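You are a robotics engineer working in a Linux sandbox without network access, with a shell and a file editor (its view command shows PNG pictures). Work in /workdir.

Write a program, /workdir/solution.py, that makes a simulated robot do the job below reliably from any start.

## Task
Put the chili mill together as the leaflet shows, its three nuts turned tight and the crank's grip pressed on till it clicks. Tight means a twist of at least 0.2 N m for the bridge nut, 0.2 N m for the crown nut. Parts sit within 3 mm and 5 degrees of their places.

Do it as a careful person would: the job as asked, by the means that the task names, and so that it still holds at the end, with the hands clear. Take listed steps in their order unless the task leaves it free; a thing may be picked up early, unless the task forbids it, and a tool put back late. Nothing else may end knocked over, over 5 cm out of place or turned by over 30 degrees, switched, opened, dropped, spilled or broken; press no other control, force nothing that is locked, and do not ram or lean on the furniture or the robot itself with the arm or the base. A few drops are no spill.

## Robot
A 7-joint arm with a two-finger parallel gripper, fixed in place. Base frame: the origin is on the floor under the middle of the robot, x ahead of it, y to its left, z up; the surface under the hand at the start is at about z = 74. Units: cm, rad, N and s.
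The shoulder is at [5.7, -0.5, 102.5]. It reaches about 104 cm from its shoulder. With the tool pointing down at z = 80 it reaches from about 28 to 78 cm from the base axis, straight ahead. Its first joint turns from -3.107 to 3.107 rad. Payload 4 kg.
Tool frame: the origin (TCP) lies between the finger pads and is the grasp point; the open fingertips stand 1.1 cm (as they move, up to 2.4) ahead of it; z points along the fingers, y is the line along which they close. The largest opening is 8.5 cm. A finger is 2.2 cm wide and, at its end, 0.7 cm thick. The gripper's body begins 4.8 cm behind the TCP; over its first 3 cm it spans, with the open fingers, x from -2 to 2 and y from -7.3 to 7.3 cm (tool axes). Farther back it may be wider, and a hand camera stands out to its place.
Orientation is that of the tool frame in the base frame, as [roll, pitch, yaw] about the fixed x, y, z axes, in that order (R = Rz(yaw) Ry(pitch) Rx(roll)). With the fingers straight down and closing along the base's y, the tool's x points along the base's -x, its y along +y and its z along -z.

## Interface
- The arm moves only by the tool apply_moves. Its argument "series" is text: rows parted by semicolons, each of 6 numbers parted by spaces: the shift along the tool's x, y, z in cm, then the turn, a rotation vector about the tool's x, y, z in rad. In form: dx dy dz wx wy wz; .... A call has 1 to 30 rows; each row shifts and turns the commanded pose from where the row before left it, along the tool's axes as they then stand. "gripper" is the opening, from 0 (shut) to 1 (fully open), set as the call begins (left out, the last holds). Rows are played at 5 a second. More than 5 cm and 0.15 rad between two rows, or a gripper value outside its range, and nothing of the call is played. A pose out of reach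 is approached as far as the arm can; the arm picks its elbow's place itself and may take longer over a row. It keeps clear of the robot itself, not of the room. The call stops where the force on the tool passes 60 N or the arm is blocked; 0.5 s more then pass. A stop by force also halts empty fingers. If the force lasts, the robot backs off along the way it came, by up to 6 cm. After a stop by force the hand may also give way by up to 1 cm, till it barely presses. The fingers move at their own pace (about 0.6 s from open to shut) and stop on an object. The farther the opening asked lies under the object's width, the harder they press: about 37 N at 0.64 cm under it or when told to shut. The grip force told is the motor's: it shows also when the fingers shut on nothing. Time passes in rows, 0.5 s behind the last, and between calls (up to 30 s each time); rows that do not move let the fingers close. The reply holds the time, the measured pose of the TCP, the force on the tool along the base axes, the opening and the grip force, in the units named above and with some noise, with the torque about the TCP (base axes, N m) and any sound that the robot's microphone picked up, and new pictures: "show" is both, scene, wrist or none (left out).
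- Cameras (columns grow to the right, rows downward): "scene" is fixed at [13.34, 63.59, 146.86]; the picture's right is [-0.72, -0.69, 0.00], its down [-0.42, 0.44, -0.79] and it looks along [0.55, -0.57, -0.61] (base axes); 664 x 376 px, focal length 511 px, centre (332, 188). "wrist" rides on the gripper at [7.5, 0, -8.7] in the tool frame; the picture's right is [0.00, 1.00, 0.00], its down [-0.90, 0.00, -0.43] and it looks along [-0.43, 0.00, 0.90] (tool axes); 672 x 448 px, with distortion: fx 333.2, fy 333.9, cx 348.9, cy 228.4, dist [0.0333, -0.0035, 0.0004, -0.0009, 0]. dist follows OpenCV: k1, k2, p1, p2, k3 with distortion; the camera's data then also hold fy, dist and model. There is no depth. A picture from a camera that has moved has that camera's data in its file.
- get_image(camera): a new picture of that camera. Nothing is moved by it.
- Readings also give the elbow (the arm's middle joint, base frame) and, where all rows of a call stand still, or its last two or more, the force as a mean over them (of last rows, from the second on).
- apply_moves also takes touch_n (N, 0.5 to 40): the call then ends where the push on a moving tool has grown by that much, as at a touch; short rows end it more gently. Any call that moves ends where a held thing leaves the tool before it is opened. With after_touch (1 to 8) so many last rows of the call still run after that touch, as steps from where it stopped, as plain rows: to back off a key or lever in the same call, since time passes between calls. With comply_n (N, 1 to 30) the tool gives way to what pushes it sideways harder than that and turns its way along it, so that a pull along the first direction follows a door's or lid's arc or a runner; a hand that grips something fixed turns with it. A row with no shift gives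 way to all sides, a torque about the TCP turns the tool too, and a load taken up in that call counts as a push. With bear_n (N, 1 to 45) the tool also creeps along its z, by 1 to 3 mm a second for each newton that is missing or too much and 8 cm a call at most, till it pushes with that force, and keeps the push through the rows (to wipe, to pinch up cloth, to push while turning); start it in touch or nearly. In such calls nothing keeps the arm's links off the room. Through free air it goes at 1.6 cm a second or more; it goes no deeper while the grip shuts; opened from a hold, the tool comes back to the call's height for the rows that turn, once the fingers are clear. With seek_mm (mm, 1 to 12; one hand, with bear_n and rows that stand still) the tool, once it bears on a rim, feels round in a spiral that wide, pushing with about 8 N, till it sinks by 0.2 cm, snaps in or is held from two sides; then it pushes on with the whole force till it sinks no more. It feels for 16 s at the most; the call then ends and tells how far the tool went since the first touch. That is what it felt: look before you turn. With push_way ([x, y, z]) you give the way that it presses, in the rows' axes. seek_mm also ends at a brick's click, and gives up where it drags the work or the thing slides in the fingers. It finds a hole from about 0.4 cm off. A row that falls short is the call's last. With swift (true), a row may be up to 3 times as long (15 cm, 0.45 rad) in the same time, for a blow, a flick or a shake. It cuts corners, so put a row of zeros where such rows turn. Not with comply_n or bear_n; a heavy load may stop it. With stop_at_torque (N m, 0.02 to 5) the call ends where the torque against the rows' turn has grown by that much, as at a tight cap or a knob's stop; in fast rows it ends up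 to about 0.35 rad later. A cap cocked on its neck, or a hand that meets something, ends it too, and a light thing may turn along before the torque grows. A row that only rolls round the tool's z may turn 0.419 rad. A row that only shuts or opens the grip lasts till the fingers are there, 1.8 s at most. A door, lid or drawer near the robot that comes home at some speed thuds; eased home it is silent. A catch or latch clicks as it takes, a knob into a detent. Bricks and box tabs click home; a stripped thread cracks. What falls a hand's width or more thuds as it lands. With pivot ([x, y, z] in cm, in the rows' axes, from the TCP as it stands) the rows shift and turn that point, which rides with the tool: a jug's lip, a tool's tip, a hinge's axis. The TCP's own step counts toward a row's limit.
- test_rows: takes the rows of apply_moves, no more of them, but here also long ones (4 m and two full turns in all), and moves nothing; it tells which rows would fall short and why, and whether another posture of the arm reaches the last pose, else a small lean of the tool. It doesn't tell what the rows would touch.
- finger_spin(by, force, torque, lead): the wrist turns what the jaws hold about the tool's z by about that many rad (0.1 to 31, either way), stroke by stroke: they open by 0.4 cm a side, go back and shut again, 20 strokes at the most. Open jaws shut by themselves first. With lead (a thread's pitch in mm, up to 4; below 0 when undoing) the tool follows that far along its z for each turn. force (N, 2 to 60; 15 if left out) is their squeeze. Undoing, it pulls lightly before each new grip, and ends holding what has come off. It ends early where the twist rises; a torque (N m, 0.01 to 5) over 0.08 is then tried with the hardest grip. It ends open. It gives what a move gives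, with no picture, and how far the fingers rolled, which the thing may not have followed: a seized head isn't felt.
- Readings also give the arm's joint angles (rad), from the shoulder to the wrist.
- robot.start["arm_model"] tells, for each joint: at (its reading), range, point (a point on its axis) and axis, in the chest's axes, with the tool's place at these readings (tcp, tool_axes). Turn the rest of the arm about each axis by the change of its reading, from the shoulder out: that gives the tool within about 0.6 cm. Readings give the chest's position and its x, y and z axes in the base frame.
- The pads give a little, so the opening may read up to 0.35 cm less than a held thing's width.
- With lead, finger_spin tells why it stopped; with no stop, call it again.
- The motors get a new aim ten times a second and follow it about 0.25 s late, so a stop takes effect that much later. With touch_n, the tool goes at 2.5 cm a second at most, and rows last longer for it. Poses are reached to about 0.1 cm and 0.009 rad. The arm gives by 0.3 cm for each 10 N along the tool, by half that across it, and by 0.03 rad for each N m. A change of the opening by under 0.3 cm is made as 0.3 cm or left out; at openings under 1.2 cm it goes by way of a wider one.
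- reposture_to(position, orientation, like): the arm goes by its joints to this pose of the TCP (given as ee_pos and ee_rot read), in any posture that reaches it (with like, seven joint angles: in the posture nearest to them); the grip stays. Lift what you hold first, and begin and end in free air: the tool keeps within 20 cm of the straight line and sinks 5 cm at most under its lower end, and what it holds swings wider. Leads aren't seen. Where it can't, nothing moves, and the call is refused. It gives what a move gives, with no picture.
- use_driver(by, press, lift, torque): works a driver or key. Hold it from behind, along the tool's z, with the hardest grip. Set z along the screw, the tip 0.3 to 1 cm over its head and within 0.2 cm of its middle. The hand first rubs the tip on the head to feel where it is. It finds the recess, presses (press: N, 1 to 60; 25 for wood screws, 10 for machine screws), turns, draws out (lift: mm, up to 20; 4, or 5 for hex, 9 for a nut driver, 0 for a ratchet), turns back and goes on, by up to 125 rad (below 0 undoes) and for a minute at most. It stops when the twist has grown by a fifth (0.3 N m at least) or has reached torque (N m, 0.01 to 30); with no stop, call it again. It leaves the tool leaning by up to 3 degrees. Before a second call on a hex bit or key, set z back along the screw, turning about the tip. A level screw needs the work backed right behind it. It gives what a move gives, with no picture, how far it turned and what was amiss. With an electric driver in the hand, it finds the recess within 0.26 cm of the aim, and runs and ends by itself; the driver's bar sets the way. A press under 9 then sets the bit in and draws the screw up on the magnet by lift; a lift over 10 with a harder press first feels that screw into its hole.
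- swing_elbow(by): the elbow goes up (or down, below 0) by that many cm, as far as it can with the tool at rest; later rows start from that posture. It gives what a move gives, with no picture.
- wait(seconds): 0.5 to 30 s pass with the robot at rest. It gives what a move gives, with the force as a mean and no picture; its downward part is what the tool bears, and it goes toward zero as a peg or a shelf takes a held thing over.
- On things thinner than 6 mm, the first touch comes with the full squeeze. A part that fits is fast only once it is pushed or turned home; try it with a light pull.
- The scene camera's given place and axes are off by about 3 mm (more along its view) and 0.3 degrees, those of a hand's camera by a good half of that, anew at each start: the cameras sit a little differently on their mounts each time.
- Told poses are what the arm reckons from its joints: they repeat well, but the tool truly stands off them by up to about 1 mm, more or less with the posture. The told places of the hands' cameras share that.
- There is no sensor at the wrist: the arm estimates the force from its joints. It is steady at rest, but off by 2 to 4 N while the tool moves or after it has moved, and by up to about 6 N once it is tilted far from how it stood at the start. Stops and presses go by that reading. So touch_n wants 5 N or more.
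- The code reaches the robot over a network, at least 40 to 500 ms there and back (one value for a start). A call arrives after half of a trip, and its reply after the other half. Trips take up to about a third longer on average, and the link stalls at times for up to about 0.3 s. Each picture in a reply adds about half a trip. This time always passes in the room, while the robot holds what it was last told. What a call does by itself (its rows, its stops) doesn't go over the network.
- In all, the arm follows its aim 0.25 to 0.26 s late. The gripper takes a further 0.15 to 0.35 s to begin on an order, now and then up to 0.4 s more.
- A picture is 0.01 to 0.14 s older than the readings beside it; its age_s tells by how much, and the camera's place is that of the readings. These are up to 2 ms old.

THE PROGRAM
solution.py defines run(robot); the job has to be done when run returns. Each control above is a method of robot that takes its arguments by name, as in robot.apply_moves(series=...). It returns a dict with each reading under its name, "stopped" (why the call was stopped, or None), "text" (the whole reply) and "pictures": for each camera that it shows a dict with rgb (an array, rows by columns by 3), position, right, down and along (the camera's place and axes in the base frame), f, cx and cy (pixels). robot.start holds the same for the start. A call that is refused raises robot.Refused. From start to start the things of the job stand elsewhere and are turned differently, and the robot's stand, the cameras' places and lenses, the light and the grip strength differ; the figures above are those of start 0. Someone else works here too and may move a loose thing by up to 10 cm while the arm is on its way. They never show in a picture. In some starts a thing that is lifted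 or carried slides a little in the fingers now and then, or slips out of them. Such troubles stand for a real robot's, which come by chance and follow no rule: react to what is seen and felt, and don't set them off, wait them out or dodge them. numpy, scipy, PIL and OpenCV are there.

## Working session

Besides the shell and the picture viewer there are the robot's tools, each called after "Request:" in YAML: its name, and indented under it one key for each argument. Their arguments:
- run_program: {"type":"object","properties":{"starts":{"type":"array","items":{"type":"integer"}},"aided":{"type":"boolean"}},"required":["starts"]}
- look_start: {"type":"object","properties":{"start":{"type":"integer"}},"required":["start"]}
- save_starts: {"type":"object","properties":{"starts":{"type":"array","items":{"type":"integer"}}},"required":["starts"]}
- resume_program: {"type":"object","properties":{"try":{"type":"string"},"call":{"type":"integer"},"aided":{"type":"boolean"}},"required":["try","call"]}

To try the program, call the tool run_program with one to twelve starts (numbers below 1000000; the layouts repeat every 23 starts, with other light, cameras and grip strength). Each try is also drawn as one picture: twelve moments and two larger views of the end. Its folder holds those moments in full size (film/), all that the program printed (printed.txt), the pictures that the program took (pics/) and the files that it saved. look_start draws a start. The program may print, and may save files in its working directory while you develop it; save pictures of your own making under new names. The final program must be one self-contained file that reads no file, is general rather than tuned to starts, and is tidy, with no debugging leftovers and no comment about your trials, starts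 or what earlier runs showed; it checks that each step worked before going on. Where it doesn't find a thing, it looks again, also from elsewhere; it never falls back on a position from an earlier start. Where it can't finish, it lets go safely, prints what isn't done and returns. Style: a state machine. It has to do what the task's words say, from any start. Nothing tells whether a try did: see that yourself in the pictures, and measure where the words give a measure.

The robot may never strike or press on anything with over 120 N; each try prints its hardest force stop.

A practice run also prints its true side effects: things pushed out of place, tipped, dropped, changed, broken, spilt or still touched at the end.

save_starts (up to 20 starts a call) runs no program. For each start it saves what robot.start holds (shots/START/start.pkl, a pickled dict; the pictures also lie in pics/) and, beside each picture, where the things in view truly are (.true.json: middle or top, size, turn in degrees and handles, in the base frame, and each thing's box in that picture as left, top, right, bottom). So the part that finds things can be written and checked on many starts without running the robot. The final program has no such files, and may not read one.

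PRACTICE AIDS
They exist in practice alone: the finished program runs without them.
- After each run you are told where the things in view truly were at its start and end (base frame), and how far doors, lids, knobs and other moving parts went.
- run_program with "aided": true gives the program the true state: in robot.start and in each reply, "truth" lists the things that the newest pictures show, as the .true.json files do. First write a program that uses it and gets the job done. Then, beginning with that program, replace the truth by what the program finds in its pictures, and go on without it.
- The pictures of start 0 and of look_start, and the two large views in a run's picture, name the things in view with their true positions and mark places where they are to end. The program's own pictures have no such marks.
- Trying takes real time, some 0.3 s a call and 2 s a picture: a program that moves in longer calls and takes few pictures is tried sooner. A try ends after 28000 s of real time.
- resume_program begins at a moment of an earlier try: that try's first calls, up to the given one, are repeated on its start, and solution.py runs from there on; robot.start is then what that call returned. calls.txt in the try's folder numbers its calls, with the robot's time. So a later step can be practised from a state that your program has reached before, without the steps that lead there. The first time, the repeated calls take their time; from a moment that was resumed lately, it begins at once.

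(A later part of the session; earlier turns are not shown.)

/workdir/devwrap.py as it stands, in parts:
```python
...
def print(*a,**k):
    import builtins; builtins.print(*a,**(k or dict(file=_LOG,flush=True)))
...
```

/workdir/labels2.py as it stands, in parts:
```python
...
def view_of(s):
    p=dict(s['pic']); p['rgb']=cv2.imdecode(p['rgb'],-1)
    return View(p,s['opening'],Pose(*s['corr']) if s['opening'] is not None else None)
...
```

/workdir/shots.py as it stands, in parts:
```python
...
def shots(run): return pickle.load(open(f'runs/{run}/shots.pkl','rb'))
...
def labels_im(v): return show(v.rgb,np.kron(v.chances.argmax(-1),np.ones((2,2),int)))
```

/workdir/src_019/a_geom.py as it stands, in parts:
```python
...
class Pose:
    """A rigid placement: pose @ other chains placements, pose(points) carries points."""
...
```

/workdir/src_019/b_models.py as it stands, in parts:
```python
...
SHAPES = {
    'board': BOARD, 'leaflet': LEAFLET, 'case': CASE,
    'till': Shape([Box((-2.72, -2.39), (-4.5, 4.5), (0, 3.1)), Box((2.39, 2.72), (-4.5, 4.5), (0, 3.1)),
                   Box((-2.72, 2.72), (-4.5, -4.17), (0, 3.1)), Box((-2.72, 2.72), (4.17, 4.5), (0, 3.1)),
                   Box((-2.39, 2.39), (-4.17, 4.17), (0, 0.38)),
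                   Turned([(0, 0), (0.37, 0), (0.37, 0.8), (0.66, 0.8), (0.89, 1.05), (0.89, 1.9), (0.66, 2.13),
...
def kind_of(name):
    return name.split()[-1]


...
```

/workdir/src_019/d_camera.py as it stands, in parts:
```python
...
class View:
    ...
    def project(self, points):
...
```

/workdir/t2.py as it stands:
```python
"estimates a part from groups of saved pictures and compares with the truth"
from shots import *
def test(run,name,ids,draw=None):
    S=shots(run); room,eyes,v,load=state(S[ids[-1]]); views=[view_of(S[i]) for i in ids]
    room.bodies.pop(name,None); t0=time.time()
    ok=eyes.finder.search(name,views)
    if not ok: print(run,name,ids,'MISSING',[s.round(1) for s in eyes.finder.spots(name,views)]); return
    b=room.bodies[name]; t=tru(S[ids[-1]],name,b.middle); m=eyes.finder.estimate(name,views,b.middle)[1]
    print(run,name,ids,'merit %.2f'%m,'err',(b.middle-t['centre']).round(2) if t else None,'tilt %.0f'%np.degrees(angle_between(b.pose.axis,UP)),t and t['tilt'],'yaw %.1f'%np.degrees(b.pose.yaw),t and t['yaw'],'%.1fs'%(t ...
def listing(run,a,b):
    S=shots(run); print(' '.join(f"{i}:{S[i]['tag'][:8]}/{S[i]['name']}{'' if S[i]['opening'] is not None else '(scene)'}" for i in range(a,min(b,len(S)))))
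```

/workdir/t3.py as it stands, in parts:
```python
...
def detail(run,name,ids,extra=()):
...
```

Request:
run_program:
  starts: [132,134,140,141,142,143,146,148,150,151,153,160]
  aided: true

```text
start 132: the program ran to its end; ended at 1547 s after 451 calls; force stops 0; side effects: none; picture: runs/019_start132/film.png
truly, at the start (base frame, cm): mill case middle [62.2, -5.8, 84.3], turned -90.0 degrees; spice till middle [48.7, 18.6, 76.7], turned -25.0 degrees; cone burr middle [58.8, 5.4, 76.8], turned 74.0 degrees; ring burr middle [71.2, 8.7, 76.2], turned -90.0 degrees; spacer sleeve middle [43.3, 5.8, 75.7], turned 75.0 degrees; mill hopper middle [68.5, 20.3, 78.1], turned -36.0 degrees; mill bridge middle [71.7, -26.3, 76.6], turned -90.0 degrees; thrust washer middle [55.7, -31.8, 76.2], turned -90.0 degrees; setting collar middle [54.0, -38.3, 74.5], turned -102.0 degrees; mill crank middle [74.8, -5.3, 76.6], turned 101.0 degrees; bridge nut middle [39.7, -28.0, 74.7], turned 82.0 degrees; bridge nut middle [49.1, -23.6, 75.9], turned 46.0 degrees; crown nut middle [45.2, -37.5, 75.1], turned 136.0 degrees; crank grip middle [42.8, -16.6, 75.9], turned -179.0 degrees; mill board middle [60.2, -5.8, 75.2], turned -90.0 degrees
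truly, at the end (base frame, cm): mill case middle [62.1, -5.8, 84.3], turned -90.0 degrees; cone burr middle [64.7, -5.8, 83.3], turned 158.0 degrees; ring burr middle [64.6, -5.8, 82.7], turned -8.0 degrees; spacer sleeve middle [64.7, -5.7, 86.6], turned 165.0 degrees; mill hopper middle [64.6, -5.9, 85.3], turned -158.0 degrees; mill bridge middle [64.7, -5.8, 88.9], turned 89.0 degrees; setting collar middle [64.7, -5.7, 90.3], turned 71.0 degrees; mill crank middle [67.3, -8.7, 92.6], turned -48.0 degrees; bridge nut middle [64.7, -0.1, 90.0], turned 18.0 degrees; bridge nut middle [64.7, -11.5, 90.0], turned -28.0 degrees; crown nut middle [64.7, -5.8, 93.5], turned 52.0 degrees; crank grip middle [70.0, -11.7, 94.4], turned -96.0 degrees; mill board middle [60.2, -5.8, 75.2], turned -90.0 degrees

start 134: the program ran to its end; ended at 1455 s after 478 calls; force stops 0; side effects: none; picture: runs/019_start134/film.png
truly, at the start (base frame, cm): mill case middle [62.2, -0.8, 84.3], turned -90.0 degrees; spice till middle [55.1, 15.2, 76.7], turned -62.0 degrees; cone burr middle [58.3, 26.8, 76.8], turned -177.0 degrees; ring burr middle [71.2, 13.7, 76.2], turned -90.0 degrees; spacer sleeve middle [45.5, 25.1, 76.9], turned 44.0 degrees; mill hopper middle [70.2, 26.3, 78.1], turned 178.0 degrees; mill bridge middle [71.7, -21.3, 76.6], turned -90.0 degrees; thrust washer middle [55.7, -26.8, 76.2], turned -90.0 degrees; setting collar middle [37.2, -12.6, 74.5], turned 161.0 degrees; mill crank middle [65.5, -36.0, 75.4], turned -64.0 degrees; bridge nut middle [46.4, 6.1, 75.9], turned 76.0 degrees; bridge nut middle [49.1, 0.3, 75.9], turned -14.0 degrees; crown nut middle [44.7, -19.2, 76.3], turned -119.0 degrees; crank grip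 middle [47.5, -33.0, 75.8], turned -39.0 degrees
truly, at the end (base frame, cm): mill case middle [62.1, -0.8, 84.3], turned -90.0 degrees; cone burr middle [64.7, -0.7, 83.3], turned 156.0 degrees; ring burr middle [64.6, -0.8, 82.7], turned -83.0 degrees; spacer sleeve middle [64.7, -0.8, 86.6], turned 102.0 degrees; mill hopper middle [64.5, -0.9, 85.3], turned 50.0 degrees; mill bridge middle [64.8, -0.7, 88.9], turned 90.0 degrees; setting collar middle [64.8, -0.8, 90.3], turned -63.0 degrees; mill crank middle [67.2, -3.8, 92.6], turned -50.0 degrees; bridge nut middle [64.7, -6.5, 90.0], turned -15.0 degrees; bridge nut middle [64.7, 4.9, 90.0], turned 108.0 degrees; crown nut middle [64.7, -0.8, 93.5], turned -35.0 degrees; crank grip middle [69.9, -6.9, 94.4], turned 96.0 degrees; mill board middle [60.2, -0.8, 75.2], turned -90.0 degrees

start 140: the program ran to its end; ended at 1606 s after 487 calls; force stops 0; side effects: none; picture: runs/019_start140/film.png
truly, at the start (base frame, cm): mill case middle [67.2, -10.8, 84.3], turned -90.0 degrees; spice till middle [48.2, 5.6, 76.5], turned -13.0 degrees; cone burr middle [61.3, 21.0, 76.1], turned 29.0 degrees; ring burr middle [71.8, 3.9, 76.2], turned 89.0 degrees; spacer sleeve middle [56.5, 17.1, 76.9], turned -173.0 degrees; mill hopper middle [73.7, 22.4, 77.5], turned -173.0 degrees; mill bridge middle [76.7, -31.3, 76.6], turned -90.0 degrees; thrust washer middle [60.7, -36.8, 76.2], turned -90.0 degrees; setting collar middle [51.6, -29.7, 75.7], turned 140.0 degrees; mill crank middle [67.5, -24.9, 76.6], turned 58.0 degrees; bridge nut middle [53.1, -10.4, 75.9], turned 118.0 degrees; bridge nut middle [45.5, -30.8, 74.7], turned -145.0 degrees; crown nut middle [45.7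, -11.8, 75.1], turned -65.0 degrees; crank grip middle [51.8, -16.9, 76.6], turned 95.0 degrees; mill board middle [65.2, -10.8, 75.2], turned -90.0 degrees
truly, at the end (base frame, cm): mill case middle [67.2, -10.8, 84.3], turned -90.0 degrees; spice till middle [68.0, -10.8, 78.2], turned -91.0 degrees; cone burr middle [69.8, -10.7, 83.3], turned -64.0 degrees; ring burr middle [69.7, -10.6, 82.7], turned 180.0 degrees; mill hopper middle [69.7, -10.6, 85.3], turned -172.0 degrees; mill bridge middle [69.7, -10.7, 88.9], turned -90.0 degrees; setting collar middle [69.7, -10.7, 90.3], turned 48.0 degrees; mill crank middle [72.3, -13.7, 92.6], turned -50.0 degrees; bridge nut middle [69.7, -16.5, 90.0], turned -150.0 degrees; bridge nut middle [69.7, -5.1, 90.0], turned -27.0 degrees; crown nut middle [69.7, -10.8, 93.5], turned -121.0 degrees; crank grip middle [74.9, -16.8, 94.4], turned -95.0 degrees; mill board middle [65.2, -10.8, 75.2], turned -90.0 degrees; leaflet middle [92.2, 18.2, 87.3], turned -90.0 degrees

start 141: the program ran to its end; ended at 1393 s after 431 calls; force stops 0; side effects: none; picture: runs/019_start141/film.png
truly, at the start (base frame, cm): mill case middle [62.8, -11.2, 84.3], turned 6.0 degrees; spice till middle [44.6, 8.9, 76.7], turned -40.0 degrees; cone burr middle [63.1, 4.8, 76.8], turned -108.0 degrees; ring burr middle [71.2, 3.7, 76.2], turned -90.0 degrees; spacer sleeve middle [49.8, -6.1, 76.9], turned 122.0 degrees; mill hopper middle [69.0, 22.6, 76.9], turned -150.0 degrees; mill bridge middle [71.7, -31.3, 76.6], turned -90.0 degrees; thrust washer middle [55.7, -36.8, 76.2], turned -90.0 degrees; setting collar middle [53.0, -47.2, 74.5], turned -17.0 degrees; mill crank middle [76.8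, -38.3, 75.9], turned -99.0 degrees; bridge nut middle [39.2, -30.1, 74.7], turned 36.0 degrees; bridge nut middle [42.8, -23.3, 74.7], turned 102.0 degrees; crown nut middle [48.6, -17.8, 76.3], turned -172.0 degrees; crank grip middle [41.5, -2.7, 75.4], turned -69.0 degrees
truly, at the end (base frame, cm): mill case middle [62.8, -11.2, 84.3], turned 6.0 degrees; spice till middle [62.7, -10.3, 78.2], turned 7.0 degrees; cone burr middle [62.5, -8.6, 83.3], turned 102.0 degrees; ring burr middle [62.6, -8.6, 82.7], turned 93.0 degrees; spacer sleeve middle [62.5, -8.6, 86.6], turned -13.0 degrees; mill hopper middle [62.7, -8.6, 85.3], turned -178.0 degrees; mill bridge middle [62.6, -8.7, 88.9], turned 7.0 degrees; setting collar middle [62.5, -8.7, 90.3], turned 46.0 degrees; mill crank middle [65.2, -5.8, 92.6], turned 47.0 degrees; bridge nut middle [68.2, -8.1, 90.0], turned 44.0 degrees; bridge nut middle [56.9, -9.3, 90.0], turned 42.0 degrees; crown nut middle [62.5, -8.7, 93.5], turned -40.0 degrees; crank grip middle [68.0, -2.9, 94.4], turned 79.0 degrees; mill board middle [60.2, -10.8, 75.2], turned -90.0 degrees; leaflet middle [87.9, 16.0, 87.3], turned -90.0 degrees

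start 142: the program ran to its end; ended at 1632 s after 476 calls; force stops 0; side effects: none; picture: runs/019_start142/film.png
truly, at the start (base frame, cm): mill case middle [60.8, -10.4, 84.3], turned 4.0 degrees; spice till middle [45.8, -3.9, 76.3], turned 29.0 degrees; cone burr middle [62.1, 18.4, 76.8], turned -21.0 degrees; ring burr middle [75.0, -6.6, 76.2], turned 92.0 degrees; spacer sleeve middle [51.9, 15.5, 76.9], turned -95.0 degrees; mill hopper middle [74.9, 7.8, 78.1], turned -171.0 degrees; mill bridge middle [76.7, -31.3, 76.6], turned -90.0 degrees; thrust washer middle [60.7, -36.8, 76.2], turned -90.0 degrees; setting collar middle [45.0, -32.1, 74.5], turned -143.0 degrees; mill crank middle [67.2, -26.6, 76.6], turned -16.0 degrees; bridge nut middle [53.4, -34.9, 75.9], turned -68.0 degrees; bridge nut middle [45.9, -42.9, 74.7], turned -94.0 degrees; crown nut middle [45.5, -22.5, 75.1], turned 24.0 degrees; crank grip middle [57.1, -28.9, 76.6], turned -168.0 degrees; mill board middle [65.2, -10.8, 75.2], turned -90.0 degrees
truly, at the end (base frame, cm): mill case middle [60.8, -10.4, 84.3], turned 4.0 degrees; spice till middle [60.7, -9.5, 78.2], turned 4.0 degrees; cone burr middle [60.7, -7.9, 83.3], turned 162.0 degrees; ring burr middle [60.7, -7.8, 82.7], turned -166.0 degrees; mill hopper middle [60.7, -7.8, 85.3], turned 171.0 degrees; mill bridge middle [60.7, -7.8, 88.9], turned 3.0 degrees; setting collar middle [60.6, -7.9, 90.3], turned -44.0 degrees; mill crank middle [63.5, -5.2, 92.6], turned 43.0 degrees; bridge nut middle [55.0, -8.2, 90.0], turned -83.0 degrees; bridge nut middle [66.3, -7.5, 90.0], turned 19.0 degrees; crown nut middle [60.6, -7.9, 93.5], turned -35.0 degrees; crank grip middle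 [66.4, -2.4, 94.4], turned 177.0 degrees; mill board middle [65.2, -10.8, 75.2], turned -90.0 degrees; leaflet middle [93.4, 20.5, 87.3], turned -90.0 degrees

start 143: the program ran to its end; ended at 1576 s after 509 calls; force stops 0; side effects: none; picture: runs/019_start143/film.png
truly, at the start (base frame, cm): mill case middle [74.9, 21.5, 84.1], turned 180.0 degrees; spice till middle [40.2, 35.2, 76.2], turned -146.0 degrees; cone burr middle [62.5, 28.5, 76.8], turned 124.0 degrees; ring burr middle [70.9, 35.9, 76.2], turned 98.0 degrees; spacer sleeve middle [46.3, 52.0, 76.9], turned 5.0 degrees; mill hopper middle [59.8, 38.1, 78.1], turned -68.0 degrees; mill bridge middle [71.7, 3.7, 76.6], turned -90.0 degrees; thrust washer middle [55.7, -1.8, 76.2], turned -90.0 degrees; setting collar middle [48.0, 15.8, 75.7], turned -37.0 degrees; mill crank middle [59.3, -9.9, 75.4], turned 166.0 degrees; bridge nut middle [47.1, 24.5, 75.9], turned 166.0 degrees; bridge nut middle [52.9, 23.6, 75.9], turned 18.0 degrees; crown nut middle [50.3, 7.2, 76.3], turned 25.0 degrees; crank grip middle [37.3, -2.8, 75.4], turned -28.0 degrees
truly, at the end (base frame, cm): mill case middle [66.8, 19.7, 84.3], turned 147.0 degrees; cone burr middle [65.4, 17.6, 83.3], turned 35.0 degrees; ring burr middle [65.4, 17.6, 82.7], turned 66.0 degrees; spacer sleeve middle [65.4, 17.6, 86.6], turned 14.0 degrees; mill hopper middle [65.4, 17.6, 85.3], turned -92.0 degrees; mill bridge middle [65.4, 17.6, 88.9], turned -33.0 degrees; setting collar middle [65.4, 17.6, 90.3], turned 51.0 degrees; mill crank middle [61.5, 17.1, 92.6], turned -173.0 degrees; bridge nut middle [60.6, 20.7, 90.0], turned 75.0 degrees; bridge nut middle [70.1, 14.4, 90.0], turned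 -110.0 degrees; crown nut middle [65.4, 17.6, 93.5], turned -56.0 degrees; crank grip middle [57.5, 16.6, 94.4], turned 172.0 degrees; mill board middle [60.1, 24.2, 75.2], turned -90.0 degrees

start 146: the program ran to its end; ended at 1630 s after 753 calls; force stops 0; side effects: none; picture: runs/019_start146/film.png
truly, at the start (base frame, cm): mill case middle [39.8, -55.1, 84.3], turned -135.0 degrees; spice till middle [41.3, -26.1, 76.5], turned 16.0 degrees; cone burr middle [55.9, -33.5, 76.8], turned -31.0 degrees; ring burr middle [50.1, -47.5, 76.2], turned 138.0 degrees; spacer sleeve middle [26.6, -37.6, 75.7], turned -40.0 degrees; mill hopper middle [63.9, -37.8, 78.1], turned 37.0 degrees; mill bridge middle [32.1, -76.4, 76.6], turned -135.0 degrees; thrust washer middle [16.9, -68.9, 76.2], turned -135.0 degrees; setting collar middle [3.4, -69.7, 74.5], turned -113.0 degrees; mill crank middle [23.1, -68.1, 76.6], turned 48.0 degrees; bridge nut middle [28.5, -43.6, 75.9], turned 129.0 degrees; bridge nut middle [20.0, -47.9, 75.3], turned -135.0 degrees; crown nut middle [10.0, -75.2, 75.1], turned -111.0 degrees; crank grip middle [14.4, -57.0, 76.6], turned -39.0 degrees
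truly, at the end (base frame, cm): mill case middle [39.8, -55.1, 84.3], turned -135.0 degrees; spice till middle [40.6, -55.7, 78.2], turned -136.0 degrees; cone burr middle [41.7, -57.0, 83.3], turned -45.0 degrees; ring burr middle [41.7, -57.0, 82.7], turned -145.0 degrees; spacer sleeve middle [41.6, -56.9, 86.6], turned -39.0 degrees; mill hopper middle [41.7, -57.0, 85.3], turned -4.0 degrees; mill bridge middle [41.6, -57.0, 88.9], turned -136.0 degrees; thrust washer middle [16.9, -68.9, 76.2], turned -135.0 degrees; setting collar middle [3.4, -69.7, 74.5], turned -113.0 degrees; mill crank middle [23.1, -68.1, 76.6], turned 48.0 degrees; bridge nut middle [45.7, -52.9, 90.0], turned 87.0 degrees; crown nut middle [10.0, -75.2, 75.1], turned -111.0 degrees; crank grip middle [14.2, -57.3, 76.6], turned -125.0 degrees; mill board middle [38.5, -53.7, 75.2], turned -135.0 degrees; leaflet middle [75.7, -55.0, 87.3], turned -135.0 degrees

start 148: the program ran to its end; ended at 1438 s after 438 calls; force stops 0; side effects: none; picture: runs/019_start148/film.png
truly, at the start (base frame, cm): mill case middle [62.2, -25.8, 84.3], turned -90.0 degrees; spice till middle [45.4, -18.5, 76.7], turned -90.0 degrees; cone burr middle [61.9, -8.3, 76.8], turned -136.0 degrees; ring burr middle [69.7, -4.7, 76.2], turned 174.0 degrees; spacer sleeve middle [41.3, -4.1, 74.8], turned 93.0 degrees; mill hopper middle [60.8, 6.2, 77.6], turned -17.0 degrees; mill bridge middle [71.7, -46.3, 76.6], turned -90.0 degrees; thrust washer middle [55.7, -51.8, 76.2], turned -90.0 degrees; setting collar middle [44.8, -37.9, 75.7], turned 135.0 degrees; mill crank middle [62.8, -47.0, 77.0], turned -62.0 degrees; bridge nut middle [52.2, -43.9, 75.9], turned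 121.0 degrees; bridge nut middle [47.2, -27.1, 75.9], turned 36.0 degrees; crown nut middle [42.0, -50.1, 75.1], turned -27.0 degrees; crank grip middle [46.2, -45.1, 76.6], turned 25.0 degrees
truly, at the end (base frame, cm): mill case middle [62.2, -25.8, 84.3], turned -90.0 degrees; spice till middle [63.0, -25.9, 78.2], turned -90.0 degrees; cone burr middle [64.7, -25.8, 83.3], turned -128.0 degrees; ring burr middle [64.7, -25.9, 82.7], turned -91.0 degrees; spacer sleeve middle [64.8, -25.8, 86.6], turned 36.0 degrees; mill hopper middle [64.8, -25.9, 85.3], turned -153.0 degrees; mill bridge middle [64.7, -25.9, 88.9], turned -90.0 degrees; setting collar middle [64.8, -25.7, 90.3], turned 131.0 degrees; mill crank middle [67.4, -28.7, 92.6], turned -48.0 degrees; bridge nut middle [64.7, -20.1, 90.0], turned 109.0 degrees; bridge nut middle [64.7, -31.5, 90.0], turned -109.0 degrees; crown nut middle [64.7, -25.8, 93.5], turned -88.0 degrees; crank grip middle [70.1, -31.7, 94.4], turned -139.0 degrees; mill board middle [60.2, -25.8, 75.2], turned -90.0 degrees; leaflet middle [87.8, 2.4, 87.3], turned -89.0 degrees

start 150: the program ran to its end; ended at 1639 s after 553 calls; force stops 0; side effects: none; picture: runs/019_start150/film.png
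truly, at the start (base frame, cm): mill case middle [62.2, -15.8, 84.3], turned -90.0 degrees; spice till middle [42.3, 8.7, 76.3], turned -174.0 degrees; cone burr middle [75.4, -11.1, 76.8], turned -6.0 degrees; ring burr middle [71.2, -1.3, 76.2], turned -90.0 degrees; spacer sleeve middle [48.9, -15.1, 76.9], turned 117.0 degrees; mill hopper middle [61.8, 13.5, 78.1], turned -159.0 degrees; mill bridge middle [71.7, -36.3, 76.6], turned -90.0 degrees; thrust washer middle [55.7, -41.8, 76.2], turned -90.0 degrees; setting collar middle [48.0, -33.6, 75.7], turned -124.0 degrees; mill crank middle [62.4, -46.3, 76.2], turned -136.0 degrees; bridge nut middle [52.0, -47.7, 74.7], turned -137.0 degrees; bridge nut middle [49.2, -25.1, 75.9], turned -122.0 degrees; crown nut middle [40.5, -16.7, 75.1], turned -5.0 degrees; crank grip middle [40.1, -33.6, 75.4], turned 2.0 degrees; mill board middle [60.2, -15.8, 75.2], turned -90.0 degrees
truly, at the end (base frame, cm): mill case middle [62.2, -15.8, 84.3], turned -90.0 degrees; spice till middle [63.2, -15.9, 78.2], turned -90.0 degrees; cone burr middle [64.8, -15.7, 83.3], turned 94.0 degrees; ring burr middle [64.7, -15.8, 82.7], turned 8.0 degrees; spacer sleeve middle [64.8, -15.7, 86.6], turned -135.0 degrees; mill hopper middle [64.8, -15.9, 85.3], turned 156.0 degrees; mill bridge middle [64.7, -15.8, 88.9], turned 90.0 degrees; setting collar middle [64.8, -15.7, 90.3], turned -74.0 degrees; mill crank middle [67.3, -18.8, 92.6], turned -50.0 degrees; bridge nut middle [64.8, -21.5, 90.0], turned -131.0 degrees; bridge nut middle [64.8, -10.1, 90.0], turned -133.0 degrees; crown nut middle [64.8, -15.8, 93.5], turned -48.0 degrees; crank grip middle [69.9, -21.9, 94.4], turned -125.0 degrees; mill board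 middle [60.3, -15.8, 75.2], turned -90.0 degrees

start 151: the program ran to its end; ended at 1698 s after 542 calls; force stops 0; side effects: none; picture: runs/019_start151/film.png
truly, at the start (base frame, cm): mill case middle [62.2, -5.8, 84.3], turned -90.0 degrees; spice till middle [45.4, 8.9, 76.7], turned -88.0 degrees; cone burr middle [63.6, 6.2, 76.8], turned -115.0 degrees; ring burr middle [70.0, 18.6, 76.2], turned 15.0 degrees; spacer sleeve middle [46.8, 1.5, 76.9], turned -33.0 degrees; mill hopper middle [56.3, 23.2, 78.1], turned 176.0 degrees; mill bridge middle [71.7, -26.3, 76.6], turned -90.0 degrees; thrust washer middle [55.7, -31.8, 76.2], turned -90.0 degrees; setting collar middle [55.0, -43.6, 74.5], turned -107.0 degrees; mill crank middle [63.3, -28.8, 77.0], turned -47.0 degrees; bridge nut middle [40.7, 1.4, 74.7], turned -74.0 degrees; bridge nut middle [41.1, -31.6, 74.7], turned -128.0 degrees; crown nut middle [49.0, -9.1, 76.3], turned -80.0 degrees; crank grip middle [42.5, -25.4, 75.9], turned 146.0 degrees; mill board middle [60.2, -5.8, 75.2], turned -90.0 degrees
truly, at the end (base frame, cm): mill case middle [62.2, -5.8, 84.3], turned -90.0 degrees; spice till middle [63.1, -5.9, 78.2], turned -90.0 degrees; cone burr middle [64.7, -5.8, 83.3], turned -34.0 degrees; ring burr middle [64.8, -5.8, 82.7], turned -92.0 degrees; mill hopper middle [64.8, -5.9, 85.3], turned 118.0 degrees; mill bridge middle [64.8, -5.8, 88.9], turned 90.0 degrees; setting collar middle [64.7, -5.7, 90.3], turned -111.0 degrees; mill crank middle [67.3, -8.7, 92.6], turned -49.0 degrees; bridge nut middle [64.7, -11.5, 90.0], turned -70.0 degrees; bridge nut middle [64.7, -0.1, 90.0], turned -122.0 degrees; crown nut middle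 [64.7, -5.8, 93.5], turned -36.0 degrees; crank grip middle [70.0, -11.8, 94.4], turned 115.0 degrees; mill board middle [60.2, -5.8, 75.2], turned -90.0 degrees; leaflet middle [87.6, 16.4, 87.3], turned -91.0 degrees

start 153: the program ran to its end; ended at 2356 s after 932 calls; force stops 0; side effects: none; picture: runs/019_start153/film.png
truly, at the start (base frame, cm): mill case middle [67.8, -11.1, 84.3], turned 103.0 degrees; spice till middle [51.9, -5.2, 76.7], turned -16.0 degrees; cone burr middle [61.4, 15.9, 76.8], turned 141.0 degrees; ring burr middle [76.2, 3.7, 76.2], turned -90.0 degrees; spacer sleeve middle [47.4, 13.8, 74.8], turned 88.0 degrees; mill hopper middle [73.9, 16.1, 78.1], turned -147.0 degrees; mill bridge middle [76.7, -31.3, 76.6], turned -90.0 degrees; thrust washer middle [60.7, -36.8, 76.2], turned -90.0 degrees; setting collar middle [51.1, -23.8, 75.7], turned 168.0 degrees; mill crank middle [69.5, -33.7, 77.0], turned 115.0 degrees; bridge nut middle [52.0, -30.8, 75.9], turned -74.0 degrees; bridge nut middle [48.1, -40.9, 75.0], turned 72.0 degrees; crown nut middle [45.8, -21.0, 75.1], turned 179.0 degrees; crank grip middle [50.1, -46.0, 75.4], turned -80.0 degrees
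truly, at the end (base frame, cm): mill case middle [67.8, -11.1, 84.3], turned 103.0 degrees; spice till middle [66.9, -11.4, 78.2], turned 102.0 degrees; cone burr middle [65.3, -11.7, 83.3], turned -147.0 degrees; ring burr middle [65.4, -11.8, 82.7], turned -80.0 degrees; mill hopper middle [65.4, -11.8, 85.3], turned -176.0 degrees; mill bridge middle [65.3, -11.7, 88.9], turned -77.0 degrees; setting collar middle [65.3, -11.7, 90.3], turned -126.0 degrees; mill crank middle [62.1, -9.4, 92.6], turned 144.0 degrees; bridge nut middle [66.6, -17.2, 90.0], turned -64.0 degrees; bridge nut middle [64.1, -6.1, 90.0], turned 68.0 degrees; crown nut middle [65.3, -11.7, 93.5], turned 133.0 degrees; crank grip middle [63.1, 4.8, 76.6], turned 89.0 degrees; mill board middle [65.2, -10.8, 75.2], turned -90.0 degrees; leaflet middle [92.5, 17.9, 87.3], turned -90.0 degrees

start 160: the program ran to its end; ended at 1512 s after 480 calls; force stops 0; side effects: none; picture: runs/019_start160/film.png
truly, at the start (base frame, cm): mill case middle [62.1, 14.2, 84.3], turned -90.0 degrees; spice till middle [44.3, 31.6, 76.7], turned -27.0 degrees; cone burr middle [57.2, 34.1, 76.8], turned -144.0 degrees; ring burr middle [71.2, 28.7, 76.2], turned -90.0 degrees; spacer sleeve middle [47.3, 42.5, 76.9], turned -120.0 degrees; mill hopper middle [60.6, 43.9, 78.1], turned 107.0 degrees; mill bridge middle [71.7, -6.3, 76.6], turned -90.0 degrees; thrust washer middle [55.7, -11.8, 76.2], turned -90.0 degrees; setting collar middle [47.6, -14.2, 75.7], turned 1.0 degrees; mill crank middle [61.6, -18.5, 75.9], turned 147.0 degrees; bridge nut middle [42.2, -13.8, 74.7], turned 128.0 degrees; bridge nut middle [42.4, 7.3, 74.7], turned 47.0 degrees; crown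 nut middle [49.7, 21.5, 76.3], turned -74.0 degrees; crank grip middle [39.4, 2.1, 75.4], turned -166.0 degrees; mill board middle [60.2, 14.2, 75.2], turned -90.0 degrees
truly, at the end (base frame, cm): mill case middle [62.2, 14.2, 84.3], turned -90.0 degrees; spice till middle [63.0, 14.3, 78.2], turned -89.0 degrees; cone burr middle [64.8, 14.2, 83.3], turned 180.0 degrees; ring burr middle [64.8, 14.2, 82.7], turned -38.0 degrees; spacer sleeve middle [64.8, 14.2, 86.6], turned 180.0 degrees; mill hopper middle [64.8, 14.3, 85.3], turned 0.0 degrees; mill bridge middle [64.8, 14.2, 88.9], turned 90.0 degrees; setting collar middle [64.7, 14.3, 90.3], turned 40.0 degrees; mill crank middle [67.2, 11.2, 92.6], turned -50.0 degrees; bridge nut middle [64.7, 19.9, 90.0], turned -104.0 degrees; bridge nut middle [64.7, 8.5, 90.0], turned 38.0 degrees; crown nut middle [64.7, 14.2, 93.5], turned -106.0 degrees; crank grip middle [69.8, 8.1, 94.4], turned -84.0 degrees; mill board middle [60.2, 14.2, 75.2], turned -90.0 degrees
```

```bash
cd /workdir; ls runs/019_start146; grep -h KEYS runs/019_start132/log.txt; for d in runs/019_*; do echo "$d $(tail -1 $d/log.txt)"; grep TROUBLE $d/log.txt | cut -c12-90 | uniq -c; done
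```

```text
calls.txt
film
film.png
log.txt
pics
printed.txt
saved.pkl
shots.pkl
solution.py
KEYS ['stopped', 'text', 'time_s', 'ee_pos', 'ee_rot', 'ft_force', 'mean force', 'torque', 'width', 'finger_force', 'joint angles', 'elbow', 'chest position', 'chest axes', 'fingers rolled', 'strokes', 'truth', 'pictures']
runs/019_start132 cpu 63.767377972
runs/019_start134 cpu 69.609438771
      1 the arm did not get there: stopped in row 4: the held thing left the tool; the 
runs/019_start140 cpu 63.844124861
      1 the mill is not where it was
      3 the arm did not get there: out of reach
runs/019_start141 cpu 62.777740606
runs/019_start142 cpu 62.070768477
      1 the mill is not where it was
runs/019_start143 cpu 72.882120646
      1 the arm did not get there: stopped in row 5: the held thing left the tool; the 
runs/019_start146 cpu 161.248845344
      1 the second nut is not in its seat
     13 the second nut could not be made out
      1 there is no way to mount the second nut
      1 the second nut could not be made out
runs/019_start148 cpu 56.278227625
runs/019_start150 cpu 83.752509364
      1 the arm did not get there: stopped in row 12: the held thing left the tool; the
runs/019_start151 cpu 81.986067259
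      1 the arm did not get there: stopped in row 4: the held thing left the tool; the 
      1 the arm did not get there: stopped in row 6: the held thing left the tool; the 
runs/019_start153 cpu 154.229945872
     16 there is no way to mount the grip
runs/019_start160 cpu 64.623486212
      1 the arm did not get there: stopped in row 5: the held thing left the tool; the 
```

```bash
cd /workdir; cat ctx.sh; grep -n "second nut" runs/019_start146/log.txt | head -3 | cut -c1-150; awk '/== plan_mounting second nut/{f=1} f' runs/019_start146/log.txt | grep -v "^   #.*picture" | head -130 | cut -c1-215
```

```text
#!/bin/sh
# ctx.sh RUN K [BEFORE] [AFTER] [WIDTH]: log round the K-th trouble
n=$(grep -n '!! TROUBLE' /workdir/runs/$1/log.txt | sed -n "${2}p" | cut -d: -f1)
a=$((n-${3:-20})); [ $a -lt 1 ] && a=1
sed -n "${a},$((n+${4:-3}))p" /workdir/runs/$1/log.txt | sed 's/  */ /g; s/push_way=[^]]*]//; s/; the commanded pose is now the measured one//' | cut -c1-${5:-190}
28:  estimate: second nut 7 views merit 0.72 at [ 20.06 -48.03  75.52] axis [-0.27  0.57  0.78] err [ 0.06 -0.13  0.22] tilt 39/90 (0.6s)
379:== plan_mounting second nut
384:  estimate: second nut 1 views merit 0.87 at [ 19.96 -48.1   76.36] axis [-0.29  0.16 -0.94] err [-0.04 -0.2   1.06] tilt 161/90 (0.2s)
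== plan_mounting second nut
   #223 t614 6 rows  -> [ 23.32 -46.85  83.83] F[ 0.8 -0.6  0.2] w8.51 
   #224 t617 2 rows touch_n=18 -> [ 19.75 -46.29  81.58] F[ 2.1 -2.8 -1.1] w8.51 
  estimate: second nut 1 views merit 0.87 at [ 19.96 -48.1   76.36] axis [-0.29  0.16 -0.94] err [-0.04 -0.2   1.06] tilt 161/90 (0.2s)
   #226 t621 18 rows touch_n=18 -> [ 19.18 -48.13  82.64] F[ 2.1 -2.6 -1.3] w8.51 
  estimate: second nut 2 views merit 0.78 at [ 19.65 -47.8   75.59] axis [ 0.13  0.69 -0.72] err [-0.35  0.1   0.29] tilt 136/90 (0.2s)
   #228 t628 30 rows touch_n=18 -> [ 20.31 -47.64  82.07] F[ 0.4 -1.7  0.3] w8.51 
   #229 t630 5 rows touch_n=18 -> [ 20.35 -47.56  81.97] F[ 1.3 -1.7  0.8] w8.51 
  estimate: second nut 3 views merit 0.72 at [ 19.79 -47.74  75.17] axis [-0. -0.  1.] err [-0.21  0.16 -0.13] tilt 0/90 (0.5s)
   #231 t634 16 rows touch_n=18 -> [ 20.17 -48.36  81.5 ] F[ 1.4 -0.5 -0.4] w8.51 
  estimate: second nut 4 views merit 0.77 at [ 19.8  -47.77  75.16] axis [-0. -0.  1.] err [-0.2   0.13 -0.14] tilt 0/90 (0.6s)
  transfer: second nut pitch 0 cost 0.4+0.0 open 4.7 (0.1s)
== take second nut
   #233 t637 3 rows gripper=0.55 -> [ 20.19 -48.36  81.51] F[ 1.4 -0.4 -0.4] w4.64 
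   #234 t639 7 rows touch_n=18 -> [ 19.8  -47.75  80.88] F[-0.2 -0.2 -1.6] w4.64 
  confirm: [ 0.14 -0.08 -0.  ] err [-0.06  0.05 -0.14] tilt 0/90 (0.1s)
   #236 t641 8 rows touch_n=10 -> [ 19.92 -47.88  77.35] F[ 1.5 -2.9  0.2] w4.64 
   #237 t642 2 rows  -> [ 19.92 -47.88  77.39] F[ 1.7 -2.8  0.3] w4.64 
   #238 t644 3 rows gripper=0.22 -> [ 19.95 -47.86  77.4 ] F[ 1.6 -2.7  0.3] w2.69 
  in_hand: moved [-0.32 -0.    0.04] turned 14.2 share 0.39 err [-0.23  0.24 -0.18] tilt 14/90 (0.4s)
== lift second nut left -15.00
   #240 t646 4 rows  -> [ 19.95 -47.87  80.44] F[ 1.7 -2.6  0.2] w2.69 
== carry second nut left -11.96
   #241 t652 29 rows  -> [ 36.63 -61.21  96.21] F[ 1.8 -1.9  1.3] w2.69 
== align second nut left 3.95
  in_hand: moved [ 0.01  0.01 -0.  ] turned -0.0 share 0.36 err [ 0.25  0.15 -0.11] tilt 0/76 (0.0s)
  mill_again: share True case [ 41.59 -56.92  75.19] -134.96 (0.2s)
== insert second nut left 3.94
   #243 t654 3 rows  -> [ 36.76 -61.2   94.38] F[ 0.8 -1.4  1.1] w2.69 
   #244 t656 15 rows touch_n=6.0 -> [ 36.78 -61.24  94.12] F[ 0.8 -1.3  2. ] w2.69 stopped in row 10: TOUCH
   #245 t667 10 rows bear_n=8 push_way=[ 0.25 -0.    0.97] seek_mm=4 -> [ 37.84 -60.89  92.82] F[2.3 0.  1.1] w2.64 the tool went since the first touch: [1.09, 0.35, -1.32] | stopped in row 10: it sank and bears aga
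== screw second nut left 0.56
   #246 t669 3 rows gripper=0.41 -> [ 37.84 -60.89  92.82] F[2. 0. 1.] w3.52 
   #247 t670 3 rows  -> [ 37.59 -60.98  92.74] F[ 2.2 -1.9  0.8] w3.52 
   #248 t689 finger_spin by=20 force=15 torque=0.3 lead=1.25 -> [ 37.58 -60.95  92.53] F[ 1.7 -2.6 -0.5] w0.56 fingers rolled: 1.047 | strokes: 1 | stopped: the grip shut on nothing
   #249 t690 3 rows gripper=0.47 -> [ 37.59 -60.95  92.53] F[ 1.5 -2.6 -0.5] w4.00 
   #250 t692 5 rows  -> [ 36.26 -58.4   95.37] F[ 0.4 -3.5 -0.2] w4.00 
== verify second nut
   #251 t694 3 rows gripper=1.0 -> [ 36.26 -58.41  95.35] F[ 0.4 -3.5 -0.2] w8.51 
   #252 t697 10 rows  -> [ 37.25 -59.35  96.66] F[ 1.3 -0.7  0.1] w8.48 
  mill_again: share True case [ 41.62 -56.93  75.19] -134.96 (0.2s)
  off_seat: second nut None err [-0.91  1.74  7.74] tilt 0/180 (0.2s)
   #254 t701 18 rows  -> [ 36.5  -60.93  96.82] F[ 1.1 -0.8  1. ] w8.51 
  mill_again: share True case [ 41.58 -56.93  75.19] -135.16 (0.2s)
  off_seat: second nut None err [-0.96  1.75  7.74] tilt 0/180 (0.3s)
!! TROUBLE the second nut is not in its seat
verify: the second nut is not in its seat
== recover second nut
   #256 t703 3 rows  -> [ 36.51 -60.93  96.81] F[ 1.1 -0.8  0.9] w8.51 
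   #257 t704 3 rows gripper=1.0 -> [ 36.5  -60.93  96.81] F[ 0.9 -0.8  0.9] w8.51 
   #258 t706 5 rows  -> [ 34.97 -60.93 100.52] F[ 2.3 -0.8 -0.2] w8.51 
== survey second nut
   #259 t708 6 rows  -> [ 34.18 -57.19 100.88] F[ 0.6 -1.6 -0.6] w8.51 
  mill_again: share True case [ 41.58 -56.96  75.19] -135.03 (0.2s)
   #261 t714 25 rows  -> [ 42.5  -55.17 101.72] F[ 0.4 -1.  -0.8] w8.51 
  mill_again: share True case [ 41.63 -56.93  75.19] -135.63 (0.2s)
   #263 t717 9 rows  -> [ 45.38 -29.16 101.09] F[ 2.1 -1.4  0.9] w8.51 
   #265 t719 7 rows  -> [ 29.19 -45.33 100.95] F[ 1.5 -2.6  1.7] w8.51 
   #267 t721 6 rows  -> [ 13.17 -60.96 100.99] F[ 2.4 -3.2 -0.2] w8.51 
   #269 t722 5 rows  -> [ 26.6  -71.43 100.96] F[ 1.5 -2.2  0.1] w8.51 
   #271 t724 6 rows  -> [ 41.55 -56.13 100.9 ] F[ 1.7 -1.5  0.5] w8.51 
   #273 t726 6 rows  -> [ 56.61 -40.99 101.02] F[ 0.6 -1.7  0.5] w8.51 
  estimate: second nut 7 views merit 0.79 at [ 38.56 -62.54  82.96] axis [0. 0. 1.] err [-7.14 -9.64 -7.04] tilt 0/0 (0.6s)
  estimate: second nut 7 views merit 0.57 at [ 38.34 -62.58  82.15] axis [-0.  0.  1.] err [-7.36 -9.68 -7.85] tilt 0/0 (0.5s)
  estimate: second nut 7 views merit 0.79 at [ 38.55 -62.54  82.98] axis [-0.  0.  1.] err [-7.15 -9.64 -7.02] tilt 0/0 (0.5s)
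  estimate: second nut 7 views merit 0.53 at [ 39.32 -61.56  89.81] axis [ 0.36  0.54 -0.76] err [-6.38 -8.66 -0.19] tilt 139/0 (0.3s)
  estimate: washer 7 views merit 1.35 at [ 16.9  -68.87  76.33] axis [0. 0. 1.] err [0.   0.03 0.13] tilt 0/0 (0.3s)
  estimate: collar 7 views merit 1.26 at [  3.36 -69.58  74.5 ] axis [ 0. -0.  1.] err [-0.04  0.12  0.  ] tilt 0/0 (0.2s)
  estimate: crank 7 views merit 1.30 at [ 22.99 -68.04  76.59] axis [0.09 0.08 0.99] err [-0.11  0.06 -0.01] tilt 7/7 (0.6s)
  estimate: crown 7 views merit 1.11 at [  9.98 -75.21  75.1 ] axis [0. 0. 1.] err [-0.02 -0.01  0.  ] tilt 0/0 (0.3s)
  estimate: grip 7 views merit 1.35 at [ 14.12 -57.25  76.59] axis [ 0.83 -0.56 -0.  ] err [-0.08  0.05 -0.01] tilt 90/90 (0.6s)
SAVED 275
== choose second nut
== plan_mounting second nut
   #277 t736 21 rows  -> [ 33.95 -64.26  93.55] F[ 0.1 -1.3  0.5] w8.51 
  estimate: second nut 1 views none (0.2s)
   #279 t738 6 rows  -> [ 35.87 -62.59  94.38] F[ 0.6 -2.4  1.3] w8.51 
  estimate: second nut 2 views merit 0.30 at [ 37.84 -62.64  83.13] axis [0.39 0.05 0.92] err [-0.66  0.06  0.73] tilt 23/180 (0.4s)
   #281 t741 9 rows  -> [ 34.1  -59.58  93.7 ] F[ 1.9 -2.5 -0.3] w8.51 
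  estimate: second nut 3 views none (0.4s)
   #283 t748 30 rows  -> [ 37.2  -58.67 100.01] F[ 0.7 -2.5 -0.5] w8.51 
   #284 t752 14 rows  -> [ 39.86 -60.93  94.44] F[ 1.1 -3.9  0.8] w8.51 
  estimate: second nut 4 views none (0.4s)
   #286 t754 6 rows  -> [ 40.34 -58.47  93.77] F[ 1.  -4.1 -0.7] w8.51 
  estimate: second nut 5 views none (0.4s)
!! TROUBLE the second nut could not be made out
plan_mounting: the second nut could not be made out
== recover second nut
   #288 t756 3 rows  -> [ 40.34 -58.48  93.76] F[ 1.  -4.2 -0.6] w8.51 
   #289 t757 3 rows gripper=1.0 -> [ 40.33 -58.48  93.76] F[ 1.  -4.2 -0.6] w8.51 
   #290 t759 5 rows  -> [ 41.14 -57.07  97.48] F[ 0.8 -3.7  1.2] w8.51 
== survey second nut
   #291 t765 30 rows  -> [ 32.91 -58.1   99.04] F[-1.  -0.7 -0.4] w8.51 
   #292 t767 7 rows  -> [ 31.32 -58.31  99.36] F[ 1.8 -2.5  0.2] w8.51 
  mill_again: share True case [ 41.59 -56.94  75.19] -135.37 (0.2s)
   #294 t774 26 rows  -> [ 42.44 -55.09 101.71] F[ 1.8 -2.6 -1.5] w8.51 
  mill_again: share True case [ 41.6  -56.93  75.19] -135.72 (0.2s)
   #296 t776 8 rows  -> [ 45.4  -29.19 100.94] F[ 1.5 -2.6  0.5] w8.51 
   #298 t778 7 rows  -> [ 29.13 -45.21 101.02] F[ 1.2 -2.7  2.2] w8.51 
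   #300 t780 6 rows  -> [ 13.15 -60.99 100.98] F[ 2.5 -2.5  0.5] w8.51 
   #302 t782 5 rows  -> [ 26.64 -71.44 100.99] F[ 1.2 -3.4  1.8] w8.51 
   #304 t784 6 rows  -> [ 41.63 -56.14 100.97] F[ 1.4 -3.7  0.3] w8.51 
   #306 t786 6 rows  -> [ 56.6  -40.96 100.91] F[ 0.7 -2.8  1.4] w8.51 
  estimate: second nut 7 views merit 1.06 at [ 38.36 -62.62  82.08] axis [-0. -0.  1.] err [-7.34 -9.72 -7.92] tilt 0/0 (0.6s)
  estimate: washer 7 views merit 1.45 at [ 16.87 -68.88  76.22] axis [0. 0. 1.] err [-0.03  0.02  0.02] tilt 0/0 (0.3s)
  estimate: collar 7 views merit 1.23 at [  3.34 -69.63  74.5 ] axis [ 0. -0.  1.] err [-0.06  0.07  0.  ] tilt 0/0 (0.2s)
  estimate: crank 7 views merit 1.31 at [ 22.99 -68.    76.42] axis [0.09 0.12 0.99] err [-0.11  0.1  -0.18] tilt 9/7 (0.6s)
  estimate: crown 7 views merit 1.18 at [  9.94 -75.23  75.1 ] axis [0. 0. 1.] err [-0.06 -0.03  0.  ] tilt 0/0 (0.3s)
  estimate: grip 7 views merit 1.44 at [ 14.12 -57.23  76.59] axis [ 0.83 -0.56 -0.  ] err [-0.08  0.07 -0.01] tilt 90/90 (0.6s)
SAVED 308
== choose second nut
== plan_mounting second nut
   #310 t795 23 rows  -> [ 35.59 -62.7   93.38] F[0.6 0.2 0. ] w8.51 
  estimate: second nut 1 views merit 1.04 at [ 38.61 -62.73  82.08] axis [ 0. -0. -1.] err [ 0.11 -0.03 -0.32] tilt 180/180 (0.2s)
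   #312 t797 6 rows  -> [ 34.08 -64.37  92.73] F[ 1.  -0.2  1. ] w8.51 
  estimate: second nut 2 views none (0.3s)
   #314 t804 30 rows  -> [ 38.1  -58.73  99.88] F[ 1.5 -3.8 -1.4] w8.48 
   #315 t806 8 rows  -> [ 40.68 -61.02  93.34] F[ 1.5 -5.  -0.3] w8.48 
  estimate: second nut 3 views none (0.4s)
   #317 t814 30 rows  -> [ 35.32 -60.44 100.08] F[ 0.8 -1.2 -0.8] w8.51 
   #318 t816 12 rows  -> [ 34.   -61.12  92.73] F[ 2.8 -2.1  0.6] w8.51 
  estimate: second nut 4 views none (0.5s)
   #320 t824 30 rows  -> [ 37.69 -59.01 100.12] F[ 0.5 -1.7  0. ] w8.51 
   #321 t828 17 rows  -> [ 39.52 -57.96  92.77] F[ 0.7 -2.5  0.2] w8.51 
  estimate: second nut 5 views none (0.5s)
!! TROUBLE the second nut could not be made out
plan_mounting: the second nut could not be made out
== recover second nut
   #323 t830 3 rows  -> [ 39.51 -57.97  92.79] F[ 0.6 -2.5  0.2] w8.51 
   #324 t831 3 rows gripper=1.0 -> [ 39.51 -57.97  92.78] F[ 0.6 -2.5  0.1] w8.51 
```

```bash
cd /workdir; export OPENBLAS_NUM_THREADS=1; cat >> t3.py <<'E'
def crops(run,name,ids,size=60,out='v/b.png',at=None):
    S=shots(run); rows=[[],[]]
    for i in ids:
        v=view_of(S[i]); b=S[i]['bodies'].get(name); mid=at if at is not None else Pose(*b)(SHAPES[kind_of(name)].middle)
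        u=np.clip(v.project(np.array(mid,float)),0,v.size-1).astype(int)
        for r,a in zip(rows,(v.rgb,labels_im(v))):
            r.append(cv2.resize(np.pad(a,((size,size),(size,size),(0,0)))[u[1]:u[1]+2*size,u[0]:u[0]+2*size],(220,220),interpolation=cv2.INTER_CUBIC))
    cv2.imwrite(out,np.vstack([np.hstack(r) for r in rows])[...,::-1])
def pics(run,tag,name):
    return [i for i,s in enumerate(shots(run)) if s['name']==name and s['tag'].startswith(tag) and s['opening'] is not None]
E
python - <<'E'
from t3 import *
ids=pics('019_start146','plan_m','second nut'); print(ids)
detail('019_start146','second nut',ids[:4]); crops('019_start146','second nut',ids[:7])
E
```

```text
[61, 62, 63, 64, 80, 81, 82, 83, 84, 95, 96, 97, 98, 99, 110, 111, 112, 113, 114, 125, 126, 127, 128, 129, 140, 141, 142, 143, 144, 155, 156, 157, 158, 159, 170, 171, 172, 173, 174, 185, 186, 187, 188, 189, 200, 201, 202, 203, 204, 215, 216, 217, 218, 219, 230, 231, 232, 233, 234, 245, 246, 247, 248, 249, 260, 261, 262, 263, 264, 275, 276, 277, 278, 289, 290, 291, 292, 293]
truth [20.0, -47.9, 75.3] 90 -135.0 floor 74.0
start [ 19.74 -47.74  75.27] tilt 0 yaw 0 cost 0.43 -> [-0.22  0.16 -0.13] tilt 0 yaw 0 share 0.26 agreed 0.88 tell 0.00 unrest 0.02
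start [ 19.71 -47.73  75.67] tilt 172 yaw 180 cost 0.44 -> [-0.24  0.16  0.3 ] tilt 180 yaw 180 share 0.24 agreed 0.88 tell 0.00 unrest 0.03
start [ 19.84 -47.88  75.62] tilt 135 yaw 49 cost 0.45 -> [-0.12  0.06  0.22] tilt 138 yaw 49 share 0.24 agreed 0.90 tell 0.00 unrest 0.05
start [ 19.73 -47.66  75.27] tilt 23 yaw 1 cost 0.48 -> [-0.27  0.3   0.01] tilt 27 yaw 2 share 0.19 agreed 0.90 tell 0.00 unrest 0.10
start [ 19.74 -47.74  75.67] tilt 180 yaw 0 cost 0.43 -> [-0.2   0.17  0.26] tilt 180 yaw 0 share 0.26 agreed 0.89 tell 0.00 unrest 0.01
```

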